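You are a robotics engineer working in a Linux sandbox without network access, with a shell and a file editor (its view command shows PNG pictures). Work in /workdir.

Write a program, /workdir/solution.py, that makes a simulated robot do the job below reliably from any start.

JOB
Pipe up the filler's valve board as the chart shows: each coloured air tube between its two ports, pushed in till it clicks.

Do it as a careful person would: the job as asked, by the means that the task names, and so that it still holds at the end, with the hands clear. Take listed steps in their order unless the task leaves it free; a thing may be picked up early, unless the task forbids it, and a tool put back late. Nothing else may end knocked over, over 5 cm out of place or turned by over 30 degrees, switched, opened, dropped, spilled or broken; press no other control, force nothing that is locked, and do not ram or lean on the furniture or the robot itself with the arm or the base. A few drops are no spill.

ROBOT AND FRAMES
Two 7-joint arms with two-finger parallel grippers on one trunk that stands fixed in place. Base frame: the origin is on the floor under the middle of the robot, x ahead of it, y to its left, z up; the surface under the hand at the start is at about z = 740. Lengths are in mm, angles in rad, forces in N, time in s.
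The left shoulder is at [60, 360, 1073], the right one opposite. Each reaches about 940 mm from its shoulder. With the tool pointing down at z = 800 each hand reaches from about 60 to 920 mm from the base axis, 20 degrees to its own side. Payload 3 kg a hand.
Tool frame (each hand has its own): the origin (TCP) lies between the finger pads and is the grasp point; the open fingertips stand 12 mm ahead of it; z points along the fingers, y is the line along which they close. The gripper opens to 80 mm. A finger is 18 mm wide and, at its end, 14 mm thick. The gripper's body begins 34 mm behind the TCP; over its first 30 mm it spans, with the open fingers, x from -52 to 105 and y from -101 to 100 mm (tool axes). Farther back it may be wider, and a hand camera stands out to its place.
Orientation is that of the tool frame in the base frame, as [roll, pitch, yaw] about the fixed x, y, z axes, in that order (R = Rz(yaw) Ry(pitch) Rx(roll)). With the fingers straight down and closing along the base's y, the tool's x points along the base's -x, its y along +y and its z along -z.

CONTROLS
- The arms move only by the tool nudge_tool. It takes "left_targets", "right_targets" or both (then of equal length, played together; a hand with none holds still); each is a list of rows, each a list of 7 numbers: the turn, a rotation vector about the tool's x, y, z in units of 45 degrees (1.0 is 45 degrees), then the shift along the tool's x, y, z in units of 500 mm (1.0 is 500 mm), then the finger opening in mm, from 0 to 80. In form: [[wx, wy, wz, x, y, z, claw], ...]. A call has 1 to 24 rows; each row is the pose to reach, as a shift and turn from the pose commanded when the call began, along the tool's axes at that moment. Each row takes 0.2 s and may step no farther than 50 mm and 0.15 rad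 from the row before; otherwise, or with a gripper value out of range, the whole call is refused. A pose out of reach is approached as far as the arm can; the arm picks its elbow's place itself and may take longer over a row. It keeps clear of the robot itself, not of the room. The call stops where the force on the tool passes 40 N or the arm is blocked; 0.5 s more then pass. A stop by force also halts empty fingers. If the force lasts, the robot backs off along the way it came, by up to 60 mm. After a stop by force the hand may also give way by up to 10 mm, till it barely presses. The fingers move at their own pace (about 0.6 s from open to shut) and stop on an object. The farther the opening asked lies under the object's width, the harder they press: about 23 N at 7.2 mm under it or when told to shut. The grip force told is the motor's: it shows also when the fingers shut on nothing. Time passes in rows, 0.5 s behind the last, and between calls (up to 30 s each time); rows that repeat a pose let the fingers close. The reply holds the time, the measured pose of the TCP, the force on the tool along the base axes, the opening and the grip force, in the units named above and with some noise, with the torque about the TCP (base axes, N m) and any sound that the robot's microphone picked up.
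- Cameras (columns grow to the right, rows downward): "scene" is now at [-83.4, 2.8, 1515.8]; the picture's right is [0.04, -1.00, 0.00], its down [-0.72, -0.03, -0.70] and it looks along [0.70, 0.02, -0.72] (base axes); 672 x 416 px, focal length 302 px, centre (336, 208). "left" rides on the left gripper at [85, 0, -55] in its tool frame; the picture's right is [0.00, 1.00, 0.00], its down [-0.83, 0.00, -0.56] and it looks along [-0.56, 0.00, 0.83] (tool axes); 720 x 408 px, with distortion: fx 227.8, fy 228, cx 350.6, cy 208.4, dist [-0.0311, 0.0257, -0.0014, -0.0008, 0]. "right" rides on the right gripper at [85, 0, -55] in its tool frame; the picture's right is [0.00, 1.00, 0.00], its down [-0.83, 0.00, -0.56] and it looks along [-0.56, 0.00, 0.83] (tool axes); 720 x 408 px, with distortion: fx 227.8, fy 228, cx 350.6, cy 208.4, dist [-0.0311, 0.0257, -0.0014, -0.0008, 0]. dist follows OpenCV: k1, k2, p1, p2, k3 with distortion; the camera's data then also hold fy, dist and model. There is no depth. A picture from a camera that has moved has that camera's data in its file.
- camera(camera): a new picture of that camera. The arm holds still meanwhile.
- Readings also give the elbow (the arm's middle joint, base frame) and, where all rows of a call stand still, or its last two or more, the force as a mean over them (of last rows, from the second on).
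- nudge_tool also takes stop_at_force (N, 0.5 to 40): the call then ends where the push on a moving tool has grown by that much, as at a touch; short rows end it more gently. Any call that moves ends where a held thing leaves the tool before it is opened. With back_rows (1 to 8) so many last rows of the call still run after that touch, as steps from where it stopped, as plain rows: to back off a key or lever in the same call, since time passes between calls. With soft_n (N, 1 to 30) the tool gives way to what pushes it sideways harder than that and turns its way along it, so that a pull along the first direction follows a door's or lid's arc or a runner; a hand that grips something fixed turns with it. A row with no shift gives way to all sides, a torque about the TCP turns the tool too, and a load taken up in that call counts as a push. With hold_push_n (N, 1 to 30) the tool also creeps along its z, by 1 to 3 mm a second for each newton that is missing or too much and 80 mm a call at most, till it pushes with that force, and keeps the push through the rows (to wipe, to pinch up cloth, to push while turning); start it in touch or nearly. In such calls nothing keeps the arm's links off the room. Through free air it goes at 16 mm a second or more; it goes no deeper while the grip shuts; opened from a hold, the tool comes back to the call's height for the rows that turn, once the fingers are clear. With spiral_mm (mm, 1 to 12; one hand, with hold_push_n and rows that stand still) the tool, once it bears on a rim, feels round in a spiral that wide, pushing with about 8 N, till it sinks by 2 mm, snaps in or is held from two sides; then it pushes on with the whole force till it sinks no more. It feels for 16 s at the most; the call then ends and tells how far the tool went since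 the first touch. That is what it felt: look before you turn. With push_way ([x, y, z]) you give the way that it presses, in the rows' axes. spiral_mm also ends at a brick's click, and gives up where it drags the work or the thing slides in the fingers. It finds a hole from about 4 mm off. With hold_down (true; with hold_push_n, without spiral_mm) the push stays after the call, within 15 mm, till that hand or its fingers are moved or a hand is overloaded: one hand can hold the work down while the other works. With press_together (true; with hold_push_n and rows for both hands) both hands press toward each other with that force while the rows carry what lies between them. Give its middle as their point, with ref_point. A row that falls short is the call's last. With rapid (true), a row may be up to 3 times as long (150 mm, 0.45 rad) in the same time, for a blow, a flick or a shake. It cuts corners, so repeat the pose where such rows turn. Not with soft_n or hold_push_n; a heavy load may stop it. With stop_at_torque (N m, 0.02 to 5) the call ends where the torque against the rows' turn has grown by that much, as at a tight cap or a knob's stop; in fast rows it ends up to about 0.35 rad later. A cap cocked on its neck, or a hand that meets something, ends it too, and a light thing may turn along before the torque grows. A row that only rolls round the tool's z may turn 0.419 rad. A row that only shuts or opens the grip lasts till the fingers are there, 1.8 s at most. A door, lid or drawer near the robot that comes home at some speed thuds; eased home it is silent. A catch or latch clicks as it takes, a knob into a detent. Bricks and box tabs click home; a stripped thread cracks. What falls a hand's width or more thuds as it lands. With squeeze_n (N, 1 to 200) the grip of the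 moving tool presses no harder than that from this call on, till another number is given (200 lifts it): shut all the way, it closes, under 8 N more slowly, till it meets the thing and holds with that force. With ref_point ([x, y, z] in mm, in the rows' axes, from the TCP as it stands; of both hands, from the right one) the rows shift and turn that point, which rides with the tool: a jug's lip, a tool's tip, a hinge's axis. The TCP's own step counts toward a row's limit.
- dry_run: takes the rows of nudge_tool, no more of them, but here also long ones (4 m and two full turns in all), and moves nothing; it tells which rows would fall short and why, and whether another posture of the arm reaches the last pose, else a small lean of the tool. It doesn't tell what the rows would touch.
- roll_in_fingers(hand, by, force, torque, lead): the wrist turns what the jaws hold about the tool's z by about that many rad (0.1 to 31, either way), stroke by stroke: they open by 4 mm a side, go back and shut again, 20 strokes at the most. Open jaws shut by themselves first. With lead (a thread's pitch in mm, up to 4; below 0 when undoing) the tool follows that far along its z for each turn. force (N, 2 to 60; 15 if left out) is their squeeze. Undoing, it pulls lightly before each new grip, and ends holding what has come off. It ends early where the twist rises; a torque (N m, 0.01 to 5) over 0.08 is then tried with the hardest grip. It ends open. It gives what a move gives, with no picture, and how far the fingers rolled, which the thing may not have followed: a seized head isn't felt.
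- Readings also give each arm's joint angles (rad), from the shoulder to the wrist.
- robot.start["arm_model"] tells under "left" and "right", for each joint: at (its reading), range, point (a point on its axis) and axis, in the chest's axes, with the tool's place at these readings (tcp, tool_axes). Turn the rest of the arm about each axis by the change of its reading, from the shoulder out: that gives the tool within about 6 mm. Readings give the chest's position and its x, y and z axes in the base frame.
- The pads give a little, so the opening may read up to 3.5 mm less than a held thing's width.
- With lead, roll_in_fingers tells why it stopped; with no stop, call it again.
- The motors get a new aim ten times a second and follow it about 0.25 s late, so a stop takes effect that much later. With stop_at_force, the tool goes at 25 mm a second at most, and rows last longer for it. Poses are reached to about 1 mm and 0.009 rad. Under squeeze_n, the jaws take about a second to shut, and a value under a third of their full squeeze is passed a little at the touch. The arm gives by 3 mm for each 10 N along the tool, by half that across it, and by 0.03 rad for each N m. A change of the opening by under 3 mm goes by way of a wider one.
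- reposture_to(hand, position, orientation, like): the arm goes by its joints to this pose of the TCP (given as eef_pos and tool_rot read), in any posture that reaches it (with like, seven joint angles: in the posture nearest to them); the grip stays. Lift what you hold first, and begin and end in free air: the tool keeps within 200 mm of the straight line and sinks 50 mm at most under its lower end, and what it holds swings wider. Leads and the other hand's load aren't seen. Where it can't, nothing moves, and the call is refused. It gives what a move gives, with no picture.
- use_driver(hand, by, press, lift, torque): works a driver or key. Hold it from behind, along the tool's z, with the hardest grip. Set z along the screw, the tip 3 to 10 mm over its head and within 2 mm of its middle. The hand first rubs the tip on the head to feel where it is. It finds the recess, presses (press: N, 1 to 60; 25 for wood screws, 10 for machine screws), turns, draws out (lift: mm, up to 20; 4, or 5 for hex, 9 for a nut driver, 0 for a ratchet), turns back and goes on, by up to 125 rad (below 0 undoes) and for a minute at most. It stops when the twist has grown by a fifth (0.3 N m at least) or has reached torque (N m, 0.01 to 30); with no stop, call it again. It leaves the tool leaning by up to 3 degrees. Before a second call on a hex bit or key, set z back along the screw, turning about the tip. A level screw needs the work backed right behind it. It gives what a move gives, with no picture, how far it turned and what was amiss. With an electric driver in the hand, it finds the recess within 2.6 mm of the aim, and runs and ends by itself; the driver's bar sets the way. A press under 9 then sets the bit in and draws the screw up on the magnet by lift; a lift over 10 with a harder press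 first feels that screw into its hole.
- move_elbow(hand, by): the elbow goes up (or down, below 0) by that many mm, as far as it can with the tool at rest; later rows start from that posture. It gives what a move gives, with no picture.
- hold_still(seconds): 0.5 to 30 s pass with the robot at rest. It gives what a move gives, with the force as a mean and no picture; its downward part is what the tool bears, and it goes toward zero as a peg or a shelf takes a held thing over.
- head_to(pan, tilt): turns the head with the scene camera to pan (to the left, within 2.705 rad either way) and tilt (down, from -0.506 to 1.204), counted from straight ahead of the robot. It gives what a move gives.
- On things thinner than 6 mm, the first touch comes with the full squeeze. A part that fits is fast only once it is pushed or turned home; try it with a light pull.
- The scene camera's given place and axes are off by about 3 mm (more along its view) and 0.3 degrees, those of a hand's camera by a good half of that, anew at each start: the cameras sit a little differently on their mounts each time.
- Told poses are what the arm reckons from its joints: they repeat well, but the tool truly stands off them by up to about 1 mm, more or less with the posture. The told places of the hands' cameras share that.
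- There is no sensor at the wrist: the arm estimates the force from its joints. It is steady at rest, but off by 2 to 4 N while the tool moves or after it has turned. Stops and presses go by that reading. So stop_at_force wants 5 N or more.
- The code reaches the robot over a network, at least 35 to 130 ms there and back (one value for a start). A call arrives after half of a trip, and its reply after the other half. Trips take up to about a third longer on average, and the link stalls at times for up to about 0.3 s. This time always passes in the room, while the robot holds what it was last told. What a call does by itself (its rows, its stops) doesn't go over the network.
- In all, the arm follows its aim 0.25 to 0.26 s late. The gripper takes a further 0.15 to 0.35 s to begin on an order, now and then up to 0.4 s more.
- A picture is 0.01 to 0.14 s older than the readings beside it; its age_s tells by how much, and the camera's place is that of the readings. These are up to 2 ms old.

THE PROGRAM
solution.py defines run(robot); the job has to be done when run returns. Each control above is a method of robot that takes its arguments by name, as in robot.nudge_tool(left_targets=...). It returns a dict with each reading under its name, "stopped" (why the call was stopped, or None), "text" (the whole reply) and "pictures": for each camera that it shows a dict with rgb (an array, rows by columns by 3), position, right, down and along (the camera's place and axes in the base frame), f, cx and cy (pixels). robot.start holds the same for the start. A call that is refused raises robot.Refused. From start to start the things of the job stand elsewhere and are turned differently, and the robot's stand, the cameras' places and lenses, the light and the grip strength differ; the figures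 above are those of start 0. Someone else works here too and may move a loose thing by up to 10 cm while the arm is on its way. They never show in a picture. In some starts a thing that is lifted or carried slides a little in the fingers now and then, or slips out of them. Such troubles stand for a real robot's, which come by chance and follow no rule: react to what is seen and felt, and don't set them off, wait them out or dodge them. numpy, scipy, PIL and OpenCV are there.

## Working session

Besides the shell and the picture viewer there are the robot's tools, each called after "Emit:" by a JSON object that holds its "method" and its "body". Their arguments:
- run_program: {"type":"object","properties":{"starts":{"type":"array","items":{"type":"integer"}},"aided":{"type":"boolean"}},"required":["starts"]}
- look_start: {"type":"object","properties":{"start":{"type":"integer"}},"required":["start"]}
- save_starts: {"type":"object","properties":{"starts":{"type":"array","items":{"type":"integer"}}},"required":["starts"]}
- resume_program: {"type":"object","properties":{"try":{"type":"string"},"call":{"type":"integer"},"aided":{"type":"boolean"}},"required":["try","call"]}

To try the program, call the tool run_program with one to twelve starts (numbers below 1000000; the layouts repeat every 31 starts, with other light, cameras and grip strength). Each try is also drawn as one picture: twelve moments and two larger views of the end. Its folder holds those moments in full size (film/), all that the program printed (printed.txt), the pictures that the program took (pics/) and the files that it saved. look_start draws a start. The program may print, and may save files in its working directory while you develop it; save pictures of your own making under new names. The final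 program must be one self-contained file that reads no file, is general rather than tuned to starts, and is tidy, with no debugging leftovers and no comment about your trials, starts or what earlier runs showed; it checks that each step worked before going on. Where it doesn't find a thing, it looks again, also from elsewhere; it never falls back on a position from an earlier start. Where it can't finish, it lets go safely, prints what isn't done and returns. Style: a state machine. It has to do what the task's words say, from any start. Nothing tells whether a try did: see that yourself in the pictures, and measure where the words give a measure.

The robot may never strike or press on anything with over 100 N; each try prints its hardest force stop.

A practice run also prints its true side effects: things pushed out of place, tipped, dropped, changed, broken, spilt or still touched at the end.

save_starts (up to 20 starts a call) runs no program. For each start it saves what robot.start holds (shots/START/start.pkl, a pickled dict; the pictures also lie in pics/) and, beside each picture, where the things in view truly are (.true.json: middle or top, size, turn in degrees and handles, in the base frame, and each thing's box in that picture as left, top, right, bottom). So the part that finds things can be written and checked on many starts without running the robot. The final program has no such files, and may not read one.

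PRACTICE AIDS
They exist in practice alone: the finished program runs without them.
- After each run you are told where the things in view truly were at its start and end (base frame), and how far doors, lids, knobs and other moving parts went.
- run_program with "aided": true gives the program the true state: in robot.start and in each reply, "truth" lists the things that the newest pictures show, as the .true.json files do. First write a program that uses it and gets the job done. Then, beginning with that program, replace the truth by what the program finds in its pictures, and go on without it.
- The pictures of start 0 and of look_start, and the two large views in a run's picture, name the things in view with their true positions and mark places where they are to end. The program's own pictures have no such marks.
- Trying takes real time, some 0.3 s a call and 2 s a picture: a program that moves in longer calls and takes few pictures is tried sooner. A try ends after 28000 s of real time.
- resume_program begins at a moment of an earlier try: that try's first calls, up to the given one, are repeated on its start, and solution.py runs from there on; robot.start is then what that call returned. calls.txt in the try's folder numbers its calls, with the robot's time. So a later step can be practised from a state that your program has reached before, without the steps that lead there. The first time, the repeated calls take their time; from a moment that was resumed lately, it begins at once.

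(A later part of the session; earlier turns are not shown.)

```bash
            raise Trouble(f"there is no room for the hand at the {move.colour} plug")
        arm.grip(opening)
        self.come_down(pose)
        if not 12 < arm.grip(0) < 15.5:
            raise Trouble(f"the fingers did not shut on the {move.colour} plug alone")
        arm.glide(pose.shifted(45 * UP), step=12)
        self.held_plug()
        return self.bend_round if self.survey.ends_in(move.colour) else self.lay_out

    def held_plug(self):
        """Measures how the plug sits in the fingers."""
        arm, colour = self.arm, self.move.colour
        pose = arm.pose
        centre = arm.read("eef_pos") + GRIP_BEHIND * level(pose.heading) - GRIP_ABOVE * UP
        self.check_grip()
        plug = fit_plug(arm.look(), Plug(colour, centre, pose.heading), (8, 1, 4, 0, 12), 0.03)
        if plug.score < (0.2 if colour == "black" else 0.4):
            raise Trouble(f"the {colour} plug does not show in the fingers")
        return plug

    def check_grip(self):
        if self.arm.read("grip_width") < 10:
            raise Trouble(f"the {self.move.colour} plug slipped out")

    def carry(self, goal):
        self.arm.travel(goal, slack=25)
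        self.check_grip()

    def approach_pose(self):
        return self.planner.seat_pose(self.move.port).shifted(-50 * self.board.axes[0] + 40 * UP)

    def lay_out(self):
        """Lifts the tube clear of the others and lays it from a free spot to the port."""
        arm, move = self.arm, self.move
        length = TUBE_LENGTHS[move.colour]
        spot = self.planner.landing(move.colour, move.port)
        approach = self.approach_pose()
        heading = heading_of(approach.position - spot)
        top = Pose(spot + 70 * level(heading) + (length + 30) * UP, heading, GRIP_TILT)
        if arm.posture(top) is None:
            top.heading = self.board.heading + 20 * arm.side
        arm.rise()
        self.carry(replace(arm.pose.toward(top, 0.7).at_height(top.position[2] - 20),
                           heading=(3 * arm.pose.heading + 105 * arm.side) / 4, tilt=0.0))
        self.carry(top)
        self.carry(top.shifted(25 * level(heading) - 70 * UP))
        self.carry(approach)
        return self.aim

    def bend_round(self):
        """Brings the second plug round in a bow, on the side away from the first."""
        arm, move = self.arm, self.move
        first = PORTS[self.planner.other_port(move.colour, move.port)]
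        aside = max(110, 0.8 * abs(PORTS[move.port] - first))
        bow = self.board.pose(-0.56 * TUBE_LENGTHS[move.colour], first + arm.side * aside, 100,
                              90 * arm.side, GRIP_TILT)
        if arm.side * (arm.pose.heading - bow.heading) > 0:
            self.carry(bow)
        self.carry(self.approach_pose().shifted(-25 * self.board.axes[0] - 10 * arm.side * self.board.axes[1]))
        arm.glide(self.approach_pose())
        return self.aim

    def aim(self):
        """Sets the stem, as it sits in the fingers, just before its port."""
        arm, seat = self.arm, self.board.seat(self.move.port)
        inward = self.board.axes[0]
        plug = self.held_plug()
        offset = arm.measured_axes().T @ (plug.centre - arm.read("eef_pos"))
        pose = Pose(seat, self.board.heading, GRIP_TILT - np.clip(plug.pitch, -10, 10))
        ahead = pose.axes @ offset @ inward
        if not 0 < ahead < 12 or abs(plug.pitch) > 14:
            raise Trouble(f"the {plug.colour} plug has slid in the fingers")
        pose = pose.shifted(-pose.axes @ offset)
        arm.glide(pose.shifted(-24 * inward), step=15)
        arm.glide(pose.shifted(-12 * inward), step=6, rest=1)
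        self.move.goal = pose
        return self.push_home

    def regrip(self):
        arm, move = self.arm, self.move
        arm.grip(move.opening)
        self.hover(move.pose, 50)
        self.come_down(move.pose)
        arm.grip(0)
        self.check_grip()
        move.goal = self.planner.seat_pose(move.port)
        return self.push_home

    def push_home(self):
        """Pushes till the click, then tries the plug with a light pull."""
        arm, move, inward = self.arm, self.move, self.board.axes[0]
        for force in (18, 26):
            arm.try_glide(arm.pose, rest=2, hold_push_n=force, spiral_mm=5,
                          push_way=(arm.axes.T @ inward).tolist())
            heard = "snap" in arm.reply["text"] or "click" in arm.reply["text"]
            if heard or (move.goal.position - arm.pose.position) @ inward > 6:
                break
        pushed = arm.pose
        arm.glide(pushed.shifted(-6 * inward), step=2, rest=2)
        given = (pushed.position - arm.read("eef_pos")) @ inward
        if heard and given < 4:
            self.clicked.add(move.port)
        elif given > 5:
            arm.glide(pushed.shifted(-25 * inward), step=5)
            raise Trouble(f"the {move.colour} plug did not go into port {move.port}")
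        arm.glide(pushed.shifted(-given * inward))
        arm.grip(24)
        arm.glide(arm.pose.shifted(30 * UP - 3 * inward), step=10)
        return self.survey_table

    def put_down(self):
        """Lowers what the hand holds onto the table, away from the board, and lets go."""
        arm = self.arm
        x, y, z = self.board.to_local(arm.pose.position)
        y = np.clip(y, self.survey.right_edge + 125, self.survey.left_edge - 125)
        over = replace(arm.pose, position=self.board.to_base([min(x, -200), y, max(z, 75)]))
        arm.try_glide(arm.pose.at_height(over.position[2]), step=15)
        arm.try_glide(over, step=20)
        arm.try_glide(arm.pose.at_height(TABLE + 70))
        arm.try_glide(arm.pose.at_height(TABLE + 17), step=5, stop_at_force=8)
        arm.grip(30)
        arm.try_glide(arm.pose.shifted(40 * UP), step=10)
        return self.survey_table

    def recover(self):
        """Lets go safely, lifts the hand and begins anew with a look."""
        arm = self.arm
        try:
            if arm.opening == 0 and arm.read("grip_width") > 1.5 and arm.pose.position[2] > TABLE + 25:
                self.put_down()
            elif arm.opening == 0 and arm.read("grip_width") > 1.5:
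                arm.grip(arm.read("grip_width") + 10)
            arm.rise()
        except (Trouble, self.robot.Refused) as trouble:
            print(f"recover: {trouble}")
        if self.troubles > (30 if self.chart else 4):
            return self.finish
        return self.survey_table if self.chart else self.locate_board

    def finish(self):
        for arm in sorted(self.arms, key=lambda arm: arm is not self.arm):
            try:
                arm.park()
            except (Trouble, self.robot.Refused) as trouble:
                print(f"finish: {trouble}")

    def report(self):
        if not self.chart:
            print("Not done: no tube is fitted.")
            return
        missing = [f"{colour} into port {port}" for colour, ports in self.chart.items()
                   for port in ports if port not in self.clicked]
        print("Not done: " + ", ".join(missing) if missing else "All ten plugs clicked home.")


def run(robot):
    Job(robot).run()
EOF
sed -i 's/def find_ring(view, blue, board, name)/def find_ring(view, board, name)/; s/view.sample(blue, patch)/view.sample(view.likeness("blue"), patch)/' src/3_view.py
cat >> lib.py <<'EOF'
exec(open('/workdir/draw.py').read())
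EOF
cat > draw.py <<'EOF'
def draw_survey(s,move=None):
    P={'blue':(0,90,255),'orange':(255,70,0),'yellow':(230,200,0),'green':(0,170,0),'black':(0,0,0)}
    o=np.full(s.SHAPE+(3,),255,np.uint8); o[s.source<0]=(255,225,255); o[s.fixed_heights>0]=(190,190,190)
    for c,m in s.masks.items(): o[m>0]=P[c]
    px=lambda p:tuple(int(round(v)) for v in (s.board.to_local(p)[:2]-s.CORNER)[::-1])
    for p in [q for l in s.plugs.values() for q in l]+list(s.in_ports.values()):
        cv2.circle(o,px(p.centre),18,P[p.colour],2); cv2.arrowedLine(o,px(p.centre),px(p.centre+45*level(p.heading)),(255,0,255),2)
    if move:
        for q in move.pose.position+hand_points(move.opening)@move.pose.axes.T:
            if q[2]<move.pose.position[2]: cv2.circle(o,px(q),1,(255,0,0))
        if move.goal: cv2.arrowedLine(o,px(move.pose.position),px(move.goal.position),(255,0,0),2)
    return np.ascontiguousarray(o[::-1,::-1][50:,30:-100])
EOF
cat > t.py <<'EOF'
from lib import *
import time
ims=[]
for s,y in ((25,-44),(7,-44.4),(11,-44.5),(30,-94)):
    b=Board(np.array([759.2,y,740]),0); F=sorted(glob.glob(f'runs/006_start{s}/pics/*.png'))
    V=[view(f) for f in F[3:]]
    ch=read_chart(V[1],b); print(ch)
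    V=[v for v in V if abs(v.position[2]-1023)<5]
    t=time.time(); S=Survey(b,{'blue':'R1','orange':'A3','yellow':'B2','green':'4D','black':'5C'},V); print(time.time()-t,S.right_edge,S.left_edge,S.in_ports)
    print([(c[:3],p.centre[:2].round().tolist(),round(p.heading),round(float(p.score),2)) for c in COLOURS for p in S.plugs[c]])
    J=Job(fake(s)); J.board=b; J.survey=S; J.chart={'blue':'R1','orange':'A3','yellow':'B2','green':'4D','black':'5C'}; J.planner=Planner(J.arms,J.chart,S,[])
    t=time.time(); st,m=next((a,m) for a,m in J.possible_moves() if m); print(time.time()-t,st.__name__,m.arm.name,m.colour,m.pose,m.port)
    ims.append(cv2.resize(draw_survey(S,m),None,fx=.7,fy=.7,interpolation=cv2.INTER_AREA))
save('a',np.vstack([np.hstack(ims[:2]),np.hstack(ims[2:])]))
EOF
python3 t.py
```

```text
{'blue': ['R', '1'], 'orange': ['A', '3'], 'yellow': ['B', '2'], 'green': ['4', 'D'], 'black': ['5', 'C']}
0.8268351554870605 -317 579 {}
[('blu', [484.0, 208.0], 89, 0.51), ('blu', [483.0, -260.0], -91, 0.47), ('ora', [565.0, 164.0], 92, 0.55), ('ora', [582.0, -304.0], -88, 0.43), ('yel', [598.0, -116.0], -87, 0.51), ('yel', [572.0, 266.0], 93, 0.47), ('gre', [770.0, 81.0], 61, 0.64), ('gre', [649.0, -310.0], -99, 0.46)]
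0.10367417335510254 rake right green Pose(position=array([ 682.69, -224.57,  755.68]), heading=0, tilt=25) None
{'blue': ['R', '1'], 'orange': ['A', '3'], 'yellow': ['B', '2'], 'green': ['4', 'D'], 'black': ['5', 'C']}
0.9201335906982422 -321 579 {}
[('blu', [485.0, 213.0], 89, 0.51), ('blu', [481.0, -251.0], -91, 0.45), ('ora', [575.0, 130.0], 108, 0.58), ('ora', [676.0, -321.0], -79, 0.42), ('yel', [564.0, -49.0], -120, 0.5), ('yel', [650.0, 316.0], 88, 0.46), ('gre', [628.0, -145.0], -103, 0.55), ('gre', [718.0, 253.0], 78, 0.51)]
0.08021783828735352 rake right green Pose(position=array([659.91, -66.37, 755.68]), heading=0, tilt=25) None
{'blue': ['R', '1'], 'orange': ['A', '3'], 'yellow': ['B', '2'], 'green': ['4', 'D'], 'black': ['5', 'C']}
0.8751921653747559 -319 490 {}
[('blu', [471.0, -151.0], -101, 0.54), ('ora', [569.0, 161.0], 84, 0.53), ('ora', [519.0, -302.0], -98, 0.5), ('yel', [608.0, -82.0], -90, 0.57), ('yel', [617.0, 299.0], 88, 0.45), ('gre', [644.0, 92.0], 82, 0.52), ('gre', [590.0, -315.0], -98, 0.45)]
0.08376264572143555 pick_up right yellow Pose(position=array([607.71, -78.55, 755.5 ]), heading=np.float64(-90.30000000000001), tilt=20.0) 2
{'blue': ['R', '1'], 'orange': ['A', '3'], 'yellow': ['B', '2'], 'green': ['4', 'D'], 'black': ['5', 'C']}
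0.3955526351928711 -317 579 {}
[('blu', [564.0, -198.0], -68, 0.43), ('ora', [489.0, -360.0], -96, 0.46), ('yel', [745.0, -127.0], -70, 0.45), ('gre', [738.0, -372.0], -83, 0.44)]
0.07656335830688477 rake right green Pose(position=array([ 741.09, -283.9 ,  755.68]), heading=0, tilt=25) None
```

```bash
cd /workdir && ls && wc -l src/* && cat src/1_head.py src/2_arm.py
```

```text
base.py
boards.pkl
dev.py
draw.py
e.py
lib.py
m.py
pics
runs
shots
solution.py
src
start0
t.py
v
  102 src/1_head.py
  167 src/2_arm.py
  275 src/3_view.py
  154 src/4_survey.py
  508 src/5_job.py
 1206 total
"""Pipes up the valve board: each coloured air tube between the two ports that the chart names.

Only the hand cameras are used. Lengths are in mm, angles in degrees. A hand's attitude is its
heading (the level direction in which its camera stands out) and its tilt (how far the fingers
lean that way from straight down). A plug is held with its stem pointing along the heading.
"""
from collections import Counter
from dataclasses import dataclass, replace
from functools import cached_property, lru_cache
from itertools import product

import cv2
import numpy as np
from scipy import ndimage
from scipy.optimize import least_squares
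from scipy.spatial.transform import Rotation

TABLE = 740.0
UP = np.array([0.0, 0.0, 1.0])
TRAVEL_HEIGHT = TABLE + 170

# A plug is a brass ferrule, a coloured sleeve and a steel stem; its place is the sleeve's middle.
SLEEVE_RADIUS = 7.5
SLEEVE_HALF = 14.0
PLUG_HALF = 23.0
TUBE_RADIUS = 3.0
TUBE_LENGTHS = {"blue": 460, "orange": 460, "yellow": 380, "green": 400, "black": 340}

# Hue and saturation of the colours, in a picture divided by the table's colour.
HUES = {"blue": (-147, 0.65), "orange": (14, 0.61), "yellow": (50, 0.63), "green": (138, 0.40)}
COLOURS = (*HUES, "black")

# The board's build, in its own axes: x into the ports, y to the left, z up from the table.
PORTS = {"R": 320, "A": 245, "B": 175, "1": 76, "2": 38, "3": 0, "4": -38, "5": -76,
         "C": -153, "D": -209}
PORT_HEIGHT = 39.0
BLOCKS = np.array([
    [[4, 299, 0], [62, 341, 72]], [[11, 305, 72], [41, 335, 105]],
    [[4, 155, 0], [62, 265, 72]], [[21, 128, 30], [39, 155, 48]],
    [[4, -99, 0], [66, 99, 72]], [[16, -91, 72], [48, 91, 94]],
    [[4, -228, 0], [62, -134, 66]], [[19, -252, 30], [37, -228, 48]],
    *[[[-1, y - 11, 28], [4, y + 11, 50]] for y in PORTS.values()]])
CHART_FOOT = 66

GRIP_TILT = 20.0
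GRIP_BEHIND, GRIP_ABOVE = 3.0, 8.0


class Trouble(Exception):
    """A step did not go as planned."""


def level(heading):
    """The level unit vector of a heading."""
    angle = np.radians(heading)
    return np.stack([np.cos(angle), np.sin(angle), 0 * angle], axis=-1)


def heading_of(vector):
    return float(np.degrees(np.arctan2(vector[1], vector[0])))


def wrapped(angle, around=0.0):
    """The same angle, within half a turn of another."""
    return (angle - around + 180) % 360 - 180 + around


def unit(vectors):
    return vectors / np.linalg.norm(vectors, axis=-1, keepdims=True)


def corners(box):
    return np.array(list(product(*np.transpose(box))), float)


def disc(radius):
    return cv2.getStructuringElement(cv2.MORPH_ELLIPSE, (2 * radius + 1,) * 2)


@dataclass
class Pose:
    position: np.ndarray
    heading: float
    tilt: float

    @property
    def axes(self):
        lean = Rotation.from_euler("ZY", [self.heading, -self.tilt], degrees=True)
        return lean.as_matrix() @ np.diag([1.0, -1.0, -1.0])

    def shifted(self, by):
        return replace(self, position=self.position + by)

    def at_height(self, z):
        return self.shifted((z - self.position[2]) * UP)

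    def toward(self, other, share):
        return Pose(self.position + share * (other.position - self.position),
                    self.heading + share * (other.heading - self.heading),
                    self.tilt + share * (other.tilt - self.tilt))


class Arm:
    """One arm: its kinematics, its moves and its camera."""

    def __init__(self, robot, name):
        self.robot, self.name = robot, name
        self.side = 1 if name == "left" else -1
        self.reply = robot.start
        self.model = {key: np.array(value) for key, value in robot.start["arm_model"][name].items()}
        self.chest = np.array(robot.start["chest position"])
        self.pose = Pose(self.read("eef_pos"), 180.0 * self.side, 0.0)
        self.axes = self.measured_axes()
        self.opening = 80.0
        self.mount_error = np.zeros(6)

    def read(self, reading):
        return np.array(self.reply[f"{self.name}_{reading}"], float)

    def measured_axes(self):
        return Rotation.from_euler("xyz", self.read("tool_rot")).as_matrix()

    def look(self):
        picture = self.robot.camera(camera=self.name)["pictures"][self.name]
        fingers = [self.read("eef_pos") + corners(box) @ self.measured_axes().T
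                   for box in finger_boxes(self.read("grip_width"))]
        return View(picture, self.mount_error, fingers)

    def forward(self, joints):
        """The tool's position and axes, the Jacobian and the wrist's position at these joints."""
        model = self.model
        turns = Rotation.from_rotvec(model["axis"] * (joints - model["at"])[:, None]).as_matrix()
        turn, shift, axes, points = np.eye(3), self.chest, [], []
        for step, axis, point in zip(turns, model["axis"], model["point"]):
            axes.append(turn @ axis)
            points.append(turn @ point + shift)
            shift = shift + turn @ (point - step @ point)
            turn = turn @ step
        tool = turn @ model["tcp"] + shift
        jacobian = np.vstack([np.cross(axes, tool - points).T / 300, np.transpose(axes)])
        return tool, turn @ model["tool_axes"].T, jacobian, points[5]

    def posture(self, pose):
        """Joints for a pose, with the elbow up and clear of their limits; None if out of reach."""
        bearing = -self.side * heading_of(pose.position - self.chest - self.model["point"][0])
        joints = np.radians([bearing, 30, 0, 115, 0, 40, bearing + self.side * pose.heading - 180])
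        low, high = self.model["range"].T + [[0.25, 0.25, 0.25, 0.7, 0.25, 0.25, 0.25], [-0.25] * 7]
        centring = np.array([0, 0, 1e-4, 0, 1e-4, 0, 0])
        goal = pose.axes
        for _ in range(40):
            position, axes, jacobian, _ = self.forward(joints)
            miss = np.r_[(pose.position - position) / 300, cv2.Rodrigues(goal @ axes.T)[0][:, 0]]
            excess = joints - np.clip(joints, low, high)
            barrier = 0.1 * (excess != 0)
            step = np.linalg.solve(jacobian.T @ jacobian + np.diag(centring + barrier + 3e-4),
                                   jacobian.T @ miss - centring * joints - barrier * excess)
            joints = joints + step / max(1, np.abs(step).max() / 0.4)
            if np.abs(step).max() < 2e-3:
                break
        natural = abs(joints[2]) < 1.4 and abs(joints[4]) < 1.4
        return joints if natural and np.linalg.norm(miss) < 0.005 else None

    def travel(self, goal, slack=40.0, splits=3):
        """Goes to a pose in a chosen posture, straying at most by slack from the straight way."""
        joints = self.posture(goal)
        if joints is None:
            raise Trouble(f"the {self.name} hand cannot reach that far")
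        halfway = self.pose.toward(goal, 0.5)
        position, axes, _, _ = self.forward((self.read("joint angles") + joints) / 2)
        stray = np.linalg.norm(position - halfway.position) + 70 * np.linalg.norm(axes - halfway.axes)
        if stray > slack and splits and self.posture(halfway) is not None:
            self.travel(halfway, slack, splits - 1)
            self.travel(goal, slack, splits - 1)
            return
        try:
            self.reply = self.robot.reposture_to(
                hand=self.name, position=goal.position.tolist(), like=joints.tolist(),
                orientation=Rotation.from_matrix(goal.axes).as_euler("xyz").tolist())
        except self.robot.Refused:
            self.glide(goal)
            return
        if not self.arrived(goal):
            raise Trouble(f"the {self.name} arm was held up: {self.reply['stopped']}")

    def try_glide(self, goal, step=30.0, rest=0, **options):
        """Moves in a straight line, by step mm a row; tells whether the hand got there."""
        start = self.pose
        turn = np.hypot(goal.heading - start.heading, goal.tilt - start.tilt)
        count = int(max(np.linalg.norm(goal.position - start.position) / step, turn / 6)) + 1
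        way = [start.toward(goal, (i + 1) / count) for i in range(count)] + [goal] * rest
        while way:
            part, way = way[:24], way[24:]
            rows = [[*Rotation.from_matrix(self.axes.T @ pose.axes).as_rotvec() / (np.pi / 4),
                     *self.axes.T @ (pose.position - self.pose.position) / 500, self.opening]
                    for pose in part]
            self.reply = self.robot.nudge_tool(**{f"{self.name}_targets": rows}, **options)
            if not self.arrived(part[-1], "hold_push_n" in options):
                return False
        return True

    def glide(self, goal, step=30.0, rest=0, **options):
        if not self.try_glide(goal, step, rest, **options):
            raise Trouble(f"the {self.name} hand was held up: {self.reply['stopped']}")

    def arrived(self, goal, yielded=False):
        """Notes the pose now commanded: the goal or, after a stop, where the hand stands."""
        position = self.read("eef_pos")
        if not (yielded or self.reply["stopped"] or np.linalg.norm(position - goal.position) > 12):
            self.pose, self.axes = goal, goal.axes
            return True
        self.axes = self.measured_axes()
        joints = np.degrees(self.read("joint angles"))
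        wound = self.side * (180 + joints[6] + joints[4] - joints[2] - joints[0])
        self.pose = Pose(position, wrapped(heading_of(self.axes[:, 0]), wound),
                         float(np.degrees(np.arcsin(self.axes[2, 0]))))
        return False

    def grip(self, opening):
        """Sets the fingers and tells the width at which they come to rest."""
        self.opening = float(opening)
        self.try_glide(self.pose, rest=2)
        for _ in range(3):
            if abs(self.read("grip_width") - opening) < 1 or self.read("finger_force") > 8 > opening:
                break
            self.try_glide(self.pose, rest=1)
        return float(self.read("grip_width"))

    def rise(self, height=TRAVEL_HEIGHT):
        if self.pose.position[2] < height - 1:
            self.glide(self.pose.at_height(height))

    def park(self):
        home = Pose(np.array([420.0, 440.0 * self.side, TABLE + 320]), 120.0 * self.side, 0.0)
        if np.linalg.norm(self.pose.position - home.position) > 5:
            self.rise()
            self.travel(home, slack=80)


def finger_boxes(opening):
    """Boxes round the fingers, in tool axes."""
    gap = opening / 2
    parts = [(9, 0, 14, -8, 12), (10, 5, 20, -20, -8), (11, 5, 27, -36, -20)]
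    return [np.sort([[-x, side * (gap + inner), back], [x, side * (gap + outer), front]], axis=0)
            for x, inner, outer, back, front in parts for side in (1, -1)]


@lru_cache
def hand_points(opening):
    """Points all over the fingers, the gripper's body and its camera, in tool axes."""
    body = np.array([[[-13, -86, -45], [13, 86, -34]], [[-20, -103, -66], [20, 103, -45]],
                     [[-32, -103, -80], [32, 103, -66]], [[-52, -17, -83], [-27, 17, -44]],
                     [[32, -8, -80], [72, 8, -64]], [[72, -12, -85], [88, 12, -52]],
                     [[86, -12, -85], [110, 12, -46]]])
    parts = [(box, 4) for box in finger_boxes(opening)] + [(box, 11) for box in body]
    return np.array([point for box, pitch in parts for point in product(
        *[np.linspace(low, high, int((high - low) / pitch) + 2) for low, high in box.T])])


def grip_pose(centre, heading):
    """The hand's pose for holding a level plug."""
    return Pose(centre - GRIP_BEHIND * level(heading) + GRIP_ABOVE * UP, heading, GRIP_TILT)


def fingertip_pose(spot, heading, tilt, clearance):
    """The hand's pose with the fingertips' rear edge just over a spot on the table."""
    pose = Pose(np.array([spot[0], spot[1], TABLE + clearance]), heading, tilt)
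    return pose.shifted(-pose.axes @ [-9, 0, 12])
```

```bash
cd /workdir && cat src/3_view.py
```

```text
def hue_and_saturation(image):
    red, green, blue = np.moveaxis(image, -1, 0)
    a, b = red - (green + blue) / 2, 0.866 * (green - blue)
    return np.degrees(np.arctan2(b, a)), np.hypot(a, b) / np.maximum(image.max(axis=-1), 0.4)


class View:
    """A hand camera's picture with its geometry."""

    def __init__(self, picture, mount_error, fingers=()):
        self.picture, self.fingers = picture, fingers
        told = np.array([picture["right"], picture["down"], picture["along"]], float)
        self.position = picture["position"] + mount_error[:3] @ told
        self.axes = Rotation.from_rotvec(mount_error[3:], degrees=True).as_matrix() @ told
        self.focal = np.array([picture["f"], picture.get("fy", picture["f"])])
        self.centre = np.array([picture["cx"], picture["cy"]])
        self.distortion = np.array(picture.get("dist", np.zeros(5)), float)
        self.rgb = picture["rgb"]
        self.likeness = lru_cache(self.rate_colour)

    def project(self, points):
        local = (points - self.position) @ self.axes.T
        x, y = np.moveaxis(np.clip(local[..., :2] / np.maximum(local[..., 2:], 1), -3, 3), -1, 0)
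        k1, k2, p1, p2, k3 = self.distortion
        r2 = x * x + y * y
        gain = 1 + r2 * (k1 + r2 * (k2 + r2 * k3)) + 2 * (p1 * y + p2 * x)
        return np.stack([x * gain + p2 * r2, y * gain + p1 * r2], axis=-1) * self.focal + self.centre

    def on_plane(self, pixels, point, normal):
        """Where the rays through some pixels meet a plane."""
        flat = (np.reshape(pixels, (-1, 1, 2)) - self.centre) / self.focal
        flat = cv2.undistortPoints(flat, np.eye(3), self.distortion)[:, 0]
        rays = np.c_[flat, np.ones(len(flat))] @ self.axes
        return self.position + rays * ((point - self.position) @ normal / (rays @ normal))[:, None]

    def sample(self, image, points, outside=0.0):
        """An image's values where a 2-D array of points shows."""
        return cv2.remap(image, self.project(points).astype(np.float32), None, cv2.INTER_LINEAR,
                         borderValue=(outside,) * 3)

    def visible(self, solids=()):
        """1 where neither the hand nor one of the given convex solids is in the way, else 0."""
        mask = np.ones(self.rgb.shape[:2], np.uint8)
        mask[-16:] = 0
        for solid in (*self.fingers, *solids):
            if ((solid - self.position) @ self.axes[2]).max() > 1:
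                cv2.fillConvexPoly(mask, cv2.convexHull(self.outline(solid)), 0)
        return cv2.erode(mask, np.ones((3, 3))).astype(np.float32)

    @cached_property
    def beside_hand(self):
        return self.visible()

    def outline(self, solid):
        """Pixels along the lines between a solid's corners, as far as they are near the picture."""
        share = np.linspace(0, 1, 12)[:, None, None, None]
        pixels = self.project(share * solid + (1 - share) * solid[:, None]).reshape(-1, 2)
        return np.round(np.clip(pixels, -60, np.add(self.rgb.shape[1::-1], 60))).astype(np.int32)

    def table_colour(self):
        """The colour of the bare table: the commonest of the dull, warm tones in the picture."""
        pixels = cv2.resize(self.rgb, None, fx=0.2, fy=0.2, interpolation=cv2.INTER_AREA)
        rows, columns = np.indices(pixels.shape[:2]).reshape(2, -1)
        spots = self.on_plane(np.c_[columns, rows] * 5.0 + 2, TABLE * UP, UP)
        ahead = (spots - self.position) @ self.axes[2] > 0
        on_table = ahead & (np.abs(spots[:, 0] - 540) < 200) & (np.abs(spots[:, 1] - 20) < 360)
        pixels = pixels.reshape(-1, 3)[on_table if on_table.sum() > 50 else ahead] + 1.0
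        return np.median(pixels / pixels[:, 1:2], axis=0) * np.percentile(pixels[:, 1], 60)

    @cached_property
    def relative(self):
        """The picture, smoothed and divided by the table's colour."""
        smooth = cv2.GaussianBlur(self.rgb.astype(np.float32), (0, 0), 0.6)
        return smooth / self.table_colour().astype(np.float32)

    @cached_property
    def tones(self):
        return hue_and_saturation(self.relative)

    def rate_colour(self, colour):
        """For each pixel, from 0 to 1, how much it has one of the tubes' colours."""
        hue, saturation = self.tones
        if colour in HUES:
            wanted, full = HUES[colour]
            width = 12 if colour in ("orange", "yellow") else 28
            alike = np.clip(3 - 2.5 * np.abs(wrapped(hue - wanted)) / width, 0, 1)
            return alike * np.clip(saturation / full, 0, 1)
        light = np.minimum(self.relative.max(axis=-1), 1.1)
        size = int(np.clip(32 * self.focal[0] / (self.position[2] - TABLE), 15, 91))
        around = cv2.morphologyEx(light, cv2.MORPH_CLOSE, np.ones((size, size)))
        dark = np.clip((0.82 - light / np.maximum(around, 0.65)) / 0.4, 0, 1)
        red, _, blue = np.moveaxis(cv2.GaussianBlur(self.relative, (0, 0), 0.7), -1, 0)
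        unlike_shadow = np.clip((blue - red) / np.maximum(light, 0.3) / 0.09 + (0.3 - light) / 0.3, 0, 1)
        return dark * unlike_shadow * np.clip((0.36 - saturation) / 0.1, 0, 1)


@dataclass
class Board:
    """The valve board's place: its origin lies at the table's level under port 3."""
    origin: np.ndarray
    heading: float

    @property
    def axes(self):
        return np.array([level(self.heading), level(self.heading + 90), UP])

    def to_base(self, points):
        return self.origin + np.asarray(points, float) @ self.axes

    def to_local(self, points):
        return (points - self.origin) @ self.axes.T

    def port(self, name):
        return self.to_base([0, PORTS[name], PORT_HEIGHT])

    def pose(self, x, y, z, heading, tilt):
        return Pose(self.to_base([x, y, z]), self.heading + heading, tilt)

    def seat(self, name):
        """The place of a plug that is home in a port."""
        return self.port(name) - SLEEVE_HALF * self.axes[0]


def find_board(view):
    """Finds the row of blue port rings by its spacing."""
    blue = cv2.GaussianBlur(view.likeness("blue"), (0, 0), 1.5)
    _, _, stats, middles = cv2.connectedComponentsWithStats((blue > 0.4).astype(np.uint8))
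    ring_sized = (stats[:, 4] > 8) & (stats[:, 2:4].max(axis=1) < 30)
    if ring_sized.sum() < 7:
        return None
    rings = view.on_plane(middles[ring_sized], (TABLE + PORT_HEIGHT) * UP, UP)
    best, found = 7.0, None
    for heading in np.arange(-30, 30.1, 0.5):
        row = np.outer(list(PORTS.values()), level(heading + 90))
        gaps = np.linalg.norm(rings[:, None, None] + row[:, None] - rings, axis=-1).min(axis=-1)
        scores = np.exp(-gaps ** 2 / 70).sum(axis=1)
        if scores.max() > best:
            best, found = scores.max(), Board(rings[scores.argmax()] - PORT_HEIGHT * UP, heading)
    return found


def find_ring(view, board, name):
    """The pixel of the middle of a port's blue ring, or None where it does not show whole."""
    across, upward = np.meshgrid(*[np.arange(-20, 20.1, 0.25)] * 2)
    patch = board.port(name) + across[..., None] * board.axes[1] + upward[..., None] * UP
    radius = np.hypot(across, upward)[32:-32, 32:-32]
    ring = cv2.GaussianBlur(((radius > 3.6) & (radius < 8.2)).astype(np.float32), (0, 0), 3)
    match = cv2.matchTemplate(view.sample(view.likeness("blue"), patch), ring, cv2.TM_CCOEFF_NORMED)
    row, column = np.unravel_index(match.argmax(), match.shape)
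    around = patch[row + 12:row + 85, column + 12:column + 85]
    if match.max() < 0.75 or view.sample(view.beside_hand, around).mean() < 0.97:
        return None
    return view.project(around[36, 36])


def fit_board(board, sightings):
    """Fits the board's place and the cameras' mounting errors to (hand, view, port, pixel) items."""
    hands = sorted({sighting[0] for sighting in sightings})
    spread = np.array([1.5, 1.5, 2.5, 0.2, 0.2, 0.2])

    def unpack(values):
        return Board(values[:3], values[3]), dict(zip(hands, values[4:].reshape(-1, 6) * spread))

    def misses(values):
        trial, errors = unpack(values)
        seen = [View(view.picture, errors[hand]).project(trial.port(name)) - pixel
                for hand, view, name, pixel in sightings]
        return np.r_[np.ravel(seen), values[4:]]

    first = np.r_[board.origin, board.heading, np.zeros(6 * len(hands))]
    return unpack(least_squares(misses, first, loss="soft_l1", max_nfev=15).x)


def read_chart(view, board):
    """Reads which two ports each colour joins, from the order of the lines that leave the ports."""
    paper = cv2.morphologyEx(view.relative, cv2.MORPH_CLOSE, np.ones((1, 13)))
    printed = view.relative / np.maximum(paper, 0.05)
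    hue, saturation = hue_and_saturation(printed)
    ink = (printed.min(axis=-1) < 0.68) & (paper.min(axis=-1) > 0.8)
    votes = Counter()
    for row in range(len(ink)):
        runs, count = ndimage.label(ink[row])
        if count < len(PORTS):
            continue
        middles = np.ravel(ndimage.center_of_mass(ink[row], runs, range(1, count + 1)))
        spots = board.to_local(view.on_plane(np.c_[middles, np.full(count, row)],
                                             board.to_base([CHART_FOOT + 40, 0, 0]), board.axes[0]))
        lines = []
        for (_, y, z), column in sorted(zip(spots.tolist(), np.round(middles).astype(int)),
                                        key=lambda line: -line[0][1]):
            if PORTS["D"] < y < PORTS["R"] and z > 0:
                nearest = min(HUES, key=lambda name: abs(wrapped(hue[row, column] - HUES[name][0])))
                lines.append(nearest if saturation[row, column] > 0.17 else "black")
        if sorted(lines) == sorted(2 * COLOURS):
            votes[tuple(lines)] += 1
    for lines, count in votes.most_common(1):
        if count >= 4 and count > 0.7 * sum(votes.values()):
            return {colour: [port for port, line in zip(PORTS, lines) if line == colour]
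                    for colour in COLOURS}
    return None


@dataclass
class Plug:
    colour: str
    centre: np.ndarray
    heading: float
    pitch: float = 0.0
    score: float = 0.0


@lru_cache
def sleeve_outline():
    """Points just inside and just outside a sleeve's outline, with their weights."""
    points = []
    for margin, inside, sign in product((0.7, 2.0), (1, -1), (1, -1)):
        shrink = inside * margin
        points += [(along, sign * (SLEEVE_RADIUS - shrink), 0, inside * 0.6 / 28)
                   for along in np.linspace(-12, 12, 7)]
        points += [(sign * (SLEEVE_HALF - shrink), SLEEVE_RADIUS * np.sin(angle),
                    sign * SLEEVE_RADIUS * np.cos(angle), inside * 0.4 / 16)
                   for angle in (-0.8, -0.45, 0.45, 0.8)]
    return np.array(points)[:, :3], np.array(points)[:, 3]


def sleeve_scores(view, colour, centres, axes):
    """How well sleeves at these places, lying along these axes, match the picture (at best 1)."""
    rays = unit(centres - view.position)
    sideways = unit(np.cross(axes, rays))
    bulge = np.cross(axes, sideways) * np.where(np.sum(axes * rays, axis=1) > 0, 1, -1)[:, None]
    points, weights = sleeve_outline()
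    outlines = centres[:, None] + points @ np.stack([axes, sideways, bulge], axis=1)
    return view.sample(view.likeness(colour), outlines) @ weights


def fit_plug(view, guess, spans, stiffness=0.01):
    """Fits a plug to the picture. Spans: the search along it, across it, up, in heading, in pitch."""
    frame = np.array([level(guess.heading), level(guess.heading + 90), UP])
    steps = np.array(list(product(*[np.linspace(-1, 1, 7) if span else [0] for span in spans])))
    best = np.zeros(5)
    for scale in (1, 0.5, 0.25, 0.1):
        shares = best + scale * steps
        changes = shares * spans
        centres = guess.centre + changes[:, :3] @ frame
        headings, pitches = guess.heading + changes[:, 3], guess.pitch + changes[:, 4]
        axes = unit(level(headings) + np.tan(np.radians(pitches))[:, None] * UP)
        scores = sleeve_scores(view, guess.colour, centres, axes)
        i = np.argmax(scores - stiffness * np.sum(shares ** 2, axis=1))
        best = shares[i]
    return Plug(guess.colour, centres[i], headings[i], pitches[i], scores[i])


def tail_evidence(view, plug):
    """How plainly a brass ferrule, and how plainly a tube, show behind a plug."""
    back = -level(plug.heading)
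    ferrule = plug.centre + np.outer([17, 19, 21], back)
    fan = -level(plug.heading + np.arange(-50, 51, 5.0))
    tube = plug.centre + PLUG_HALF * back - UP + np.array([8, 14, 20])[:, None, None] * fan
    return np.array([np.sort(view.sample(view.likeness("yellow"), ferrule[None])[0])[1:].mean(),
                     view.sample(view.likeness(plug.colour), tube).mean(axis=0).max()])


def lying_plug(view, colour, spot):
    """The plug that lies on the table at about this spot, or None."""
    headings = np.arange(0, 180, 10.0)
    scores = sleeve_scores(view, colour, np.tile(spot, (len(headings), 1)), level(headings))
    plug = fit_plug(view, Plug(colour, spot, headings[scores.argmax()]), (7, 3, 0, 18, 0))
    turned = replace(plug, heading=plug.heading - 180)
    forward, backward = tail_evidence(view, plug), tail_evidence(view, turned)
    if backward.sum() > forward.sum():
        plug, forward, backward = turned, backward, forward
    plain = plug.score > 0.4 and forward[0] > 0.25 and forward.sum() - backward.sum() > 0.2
    return plug if plain else None
```

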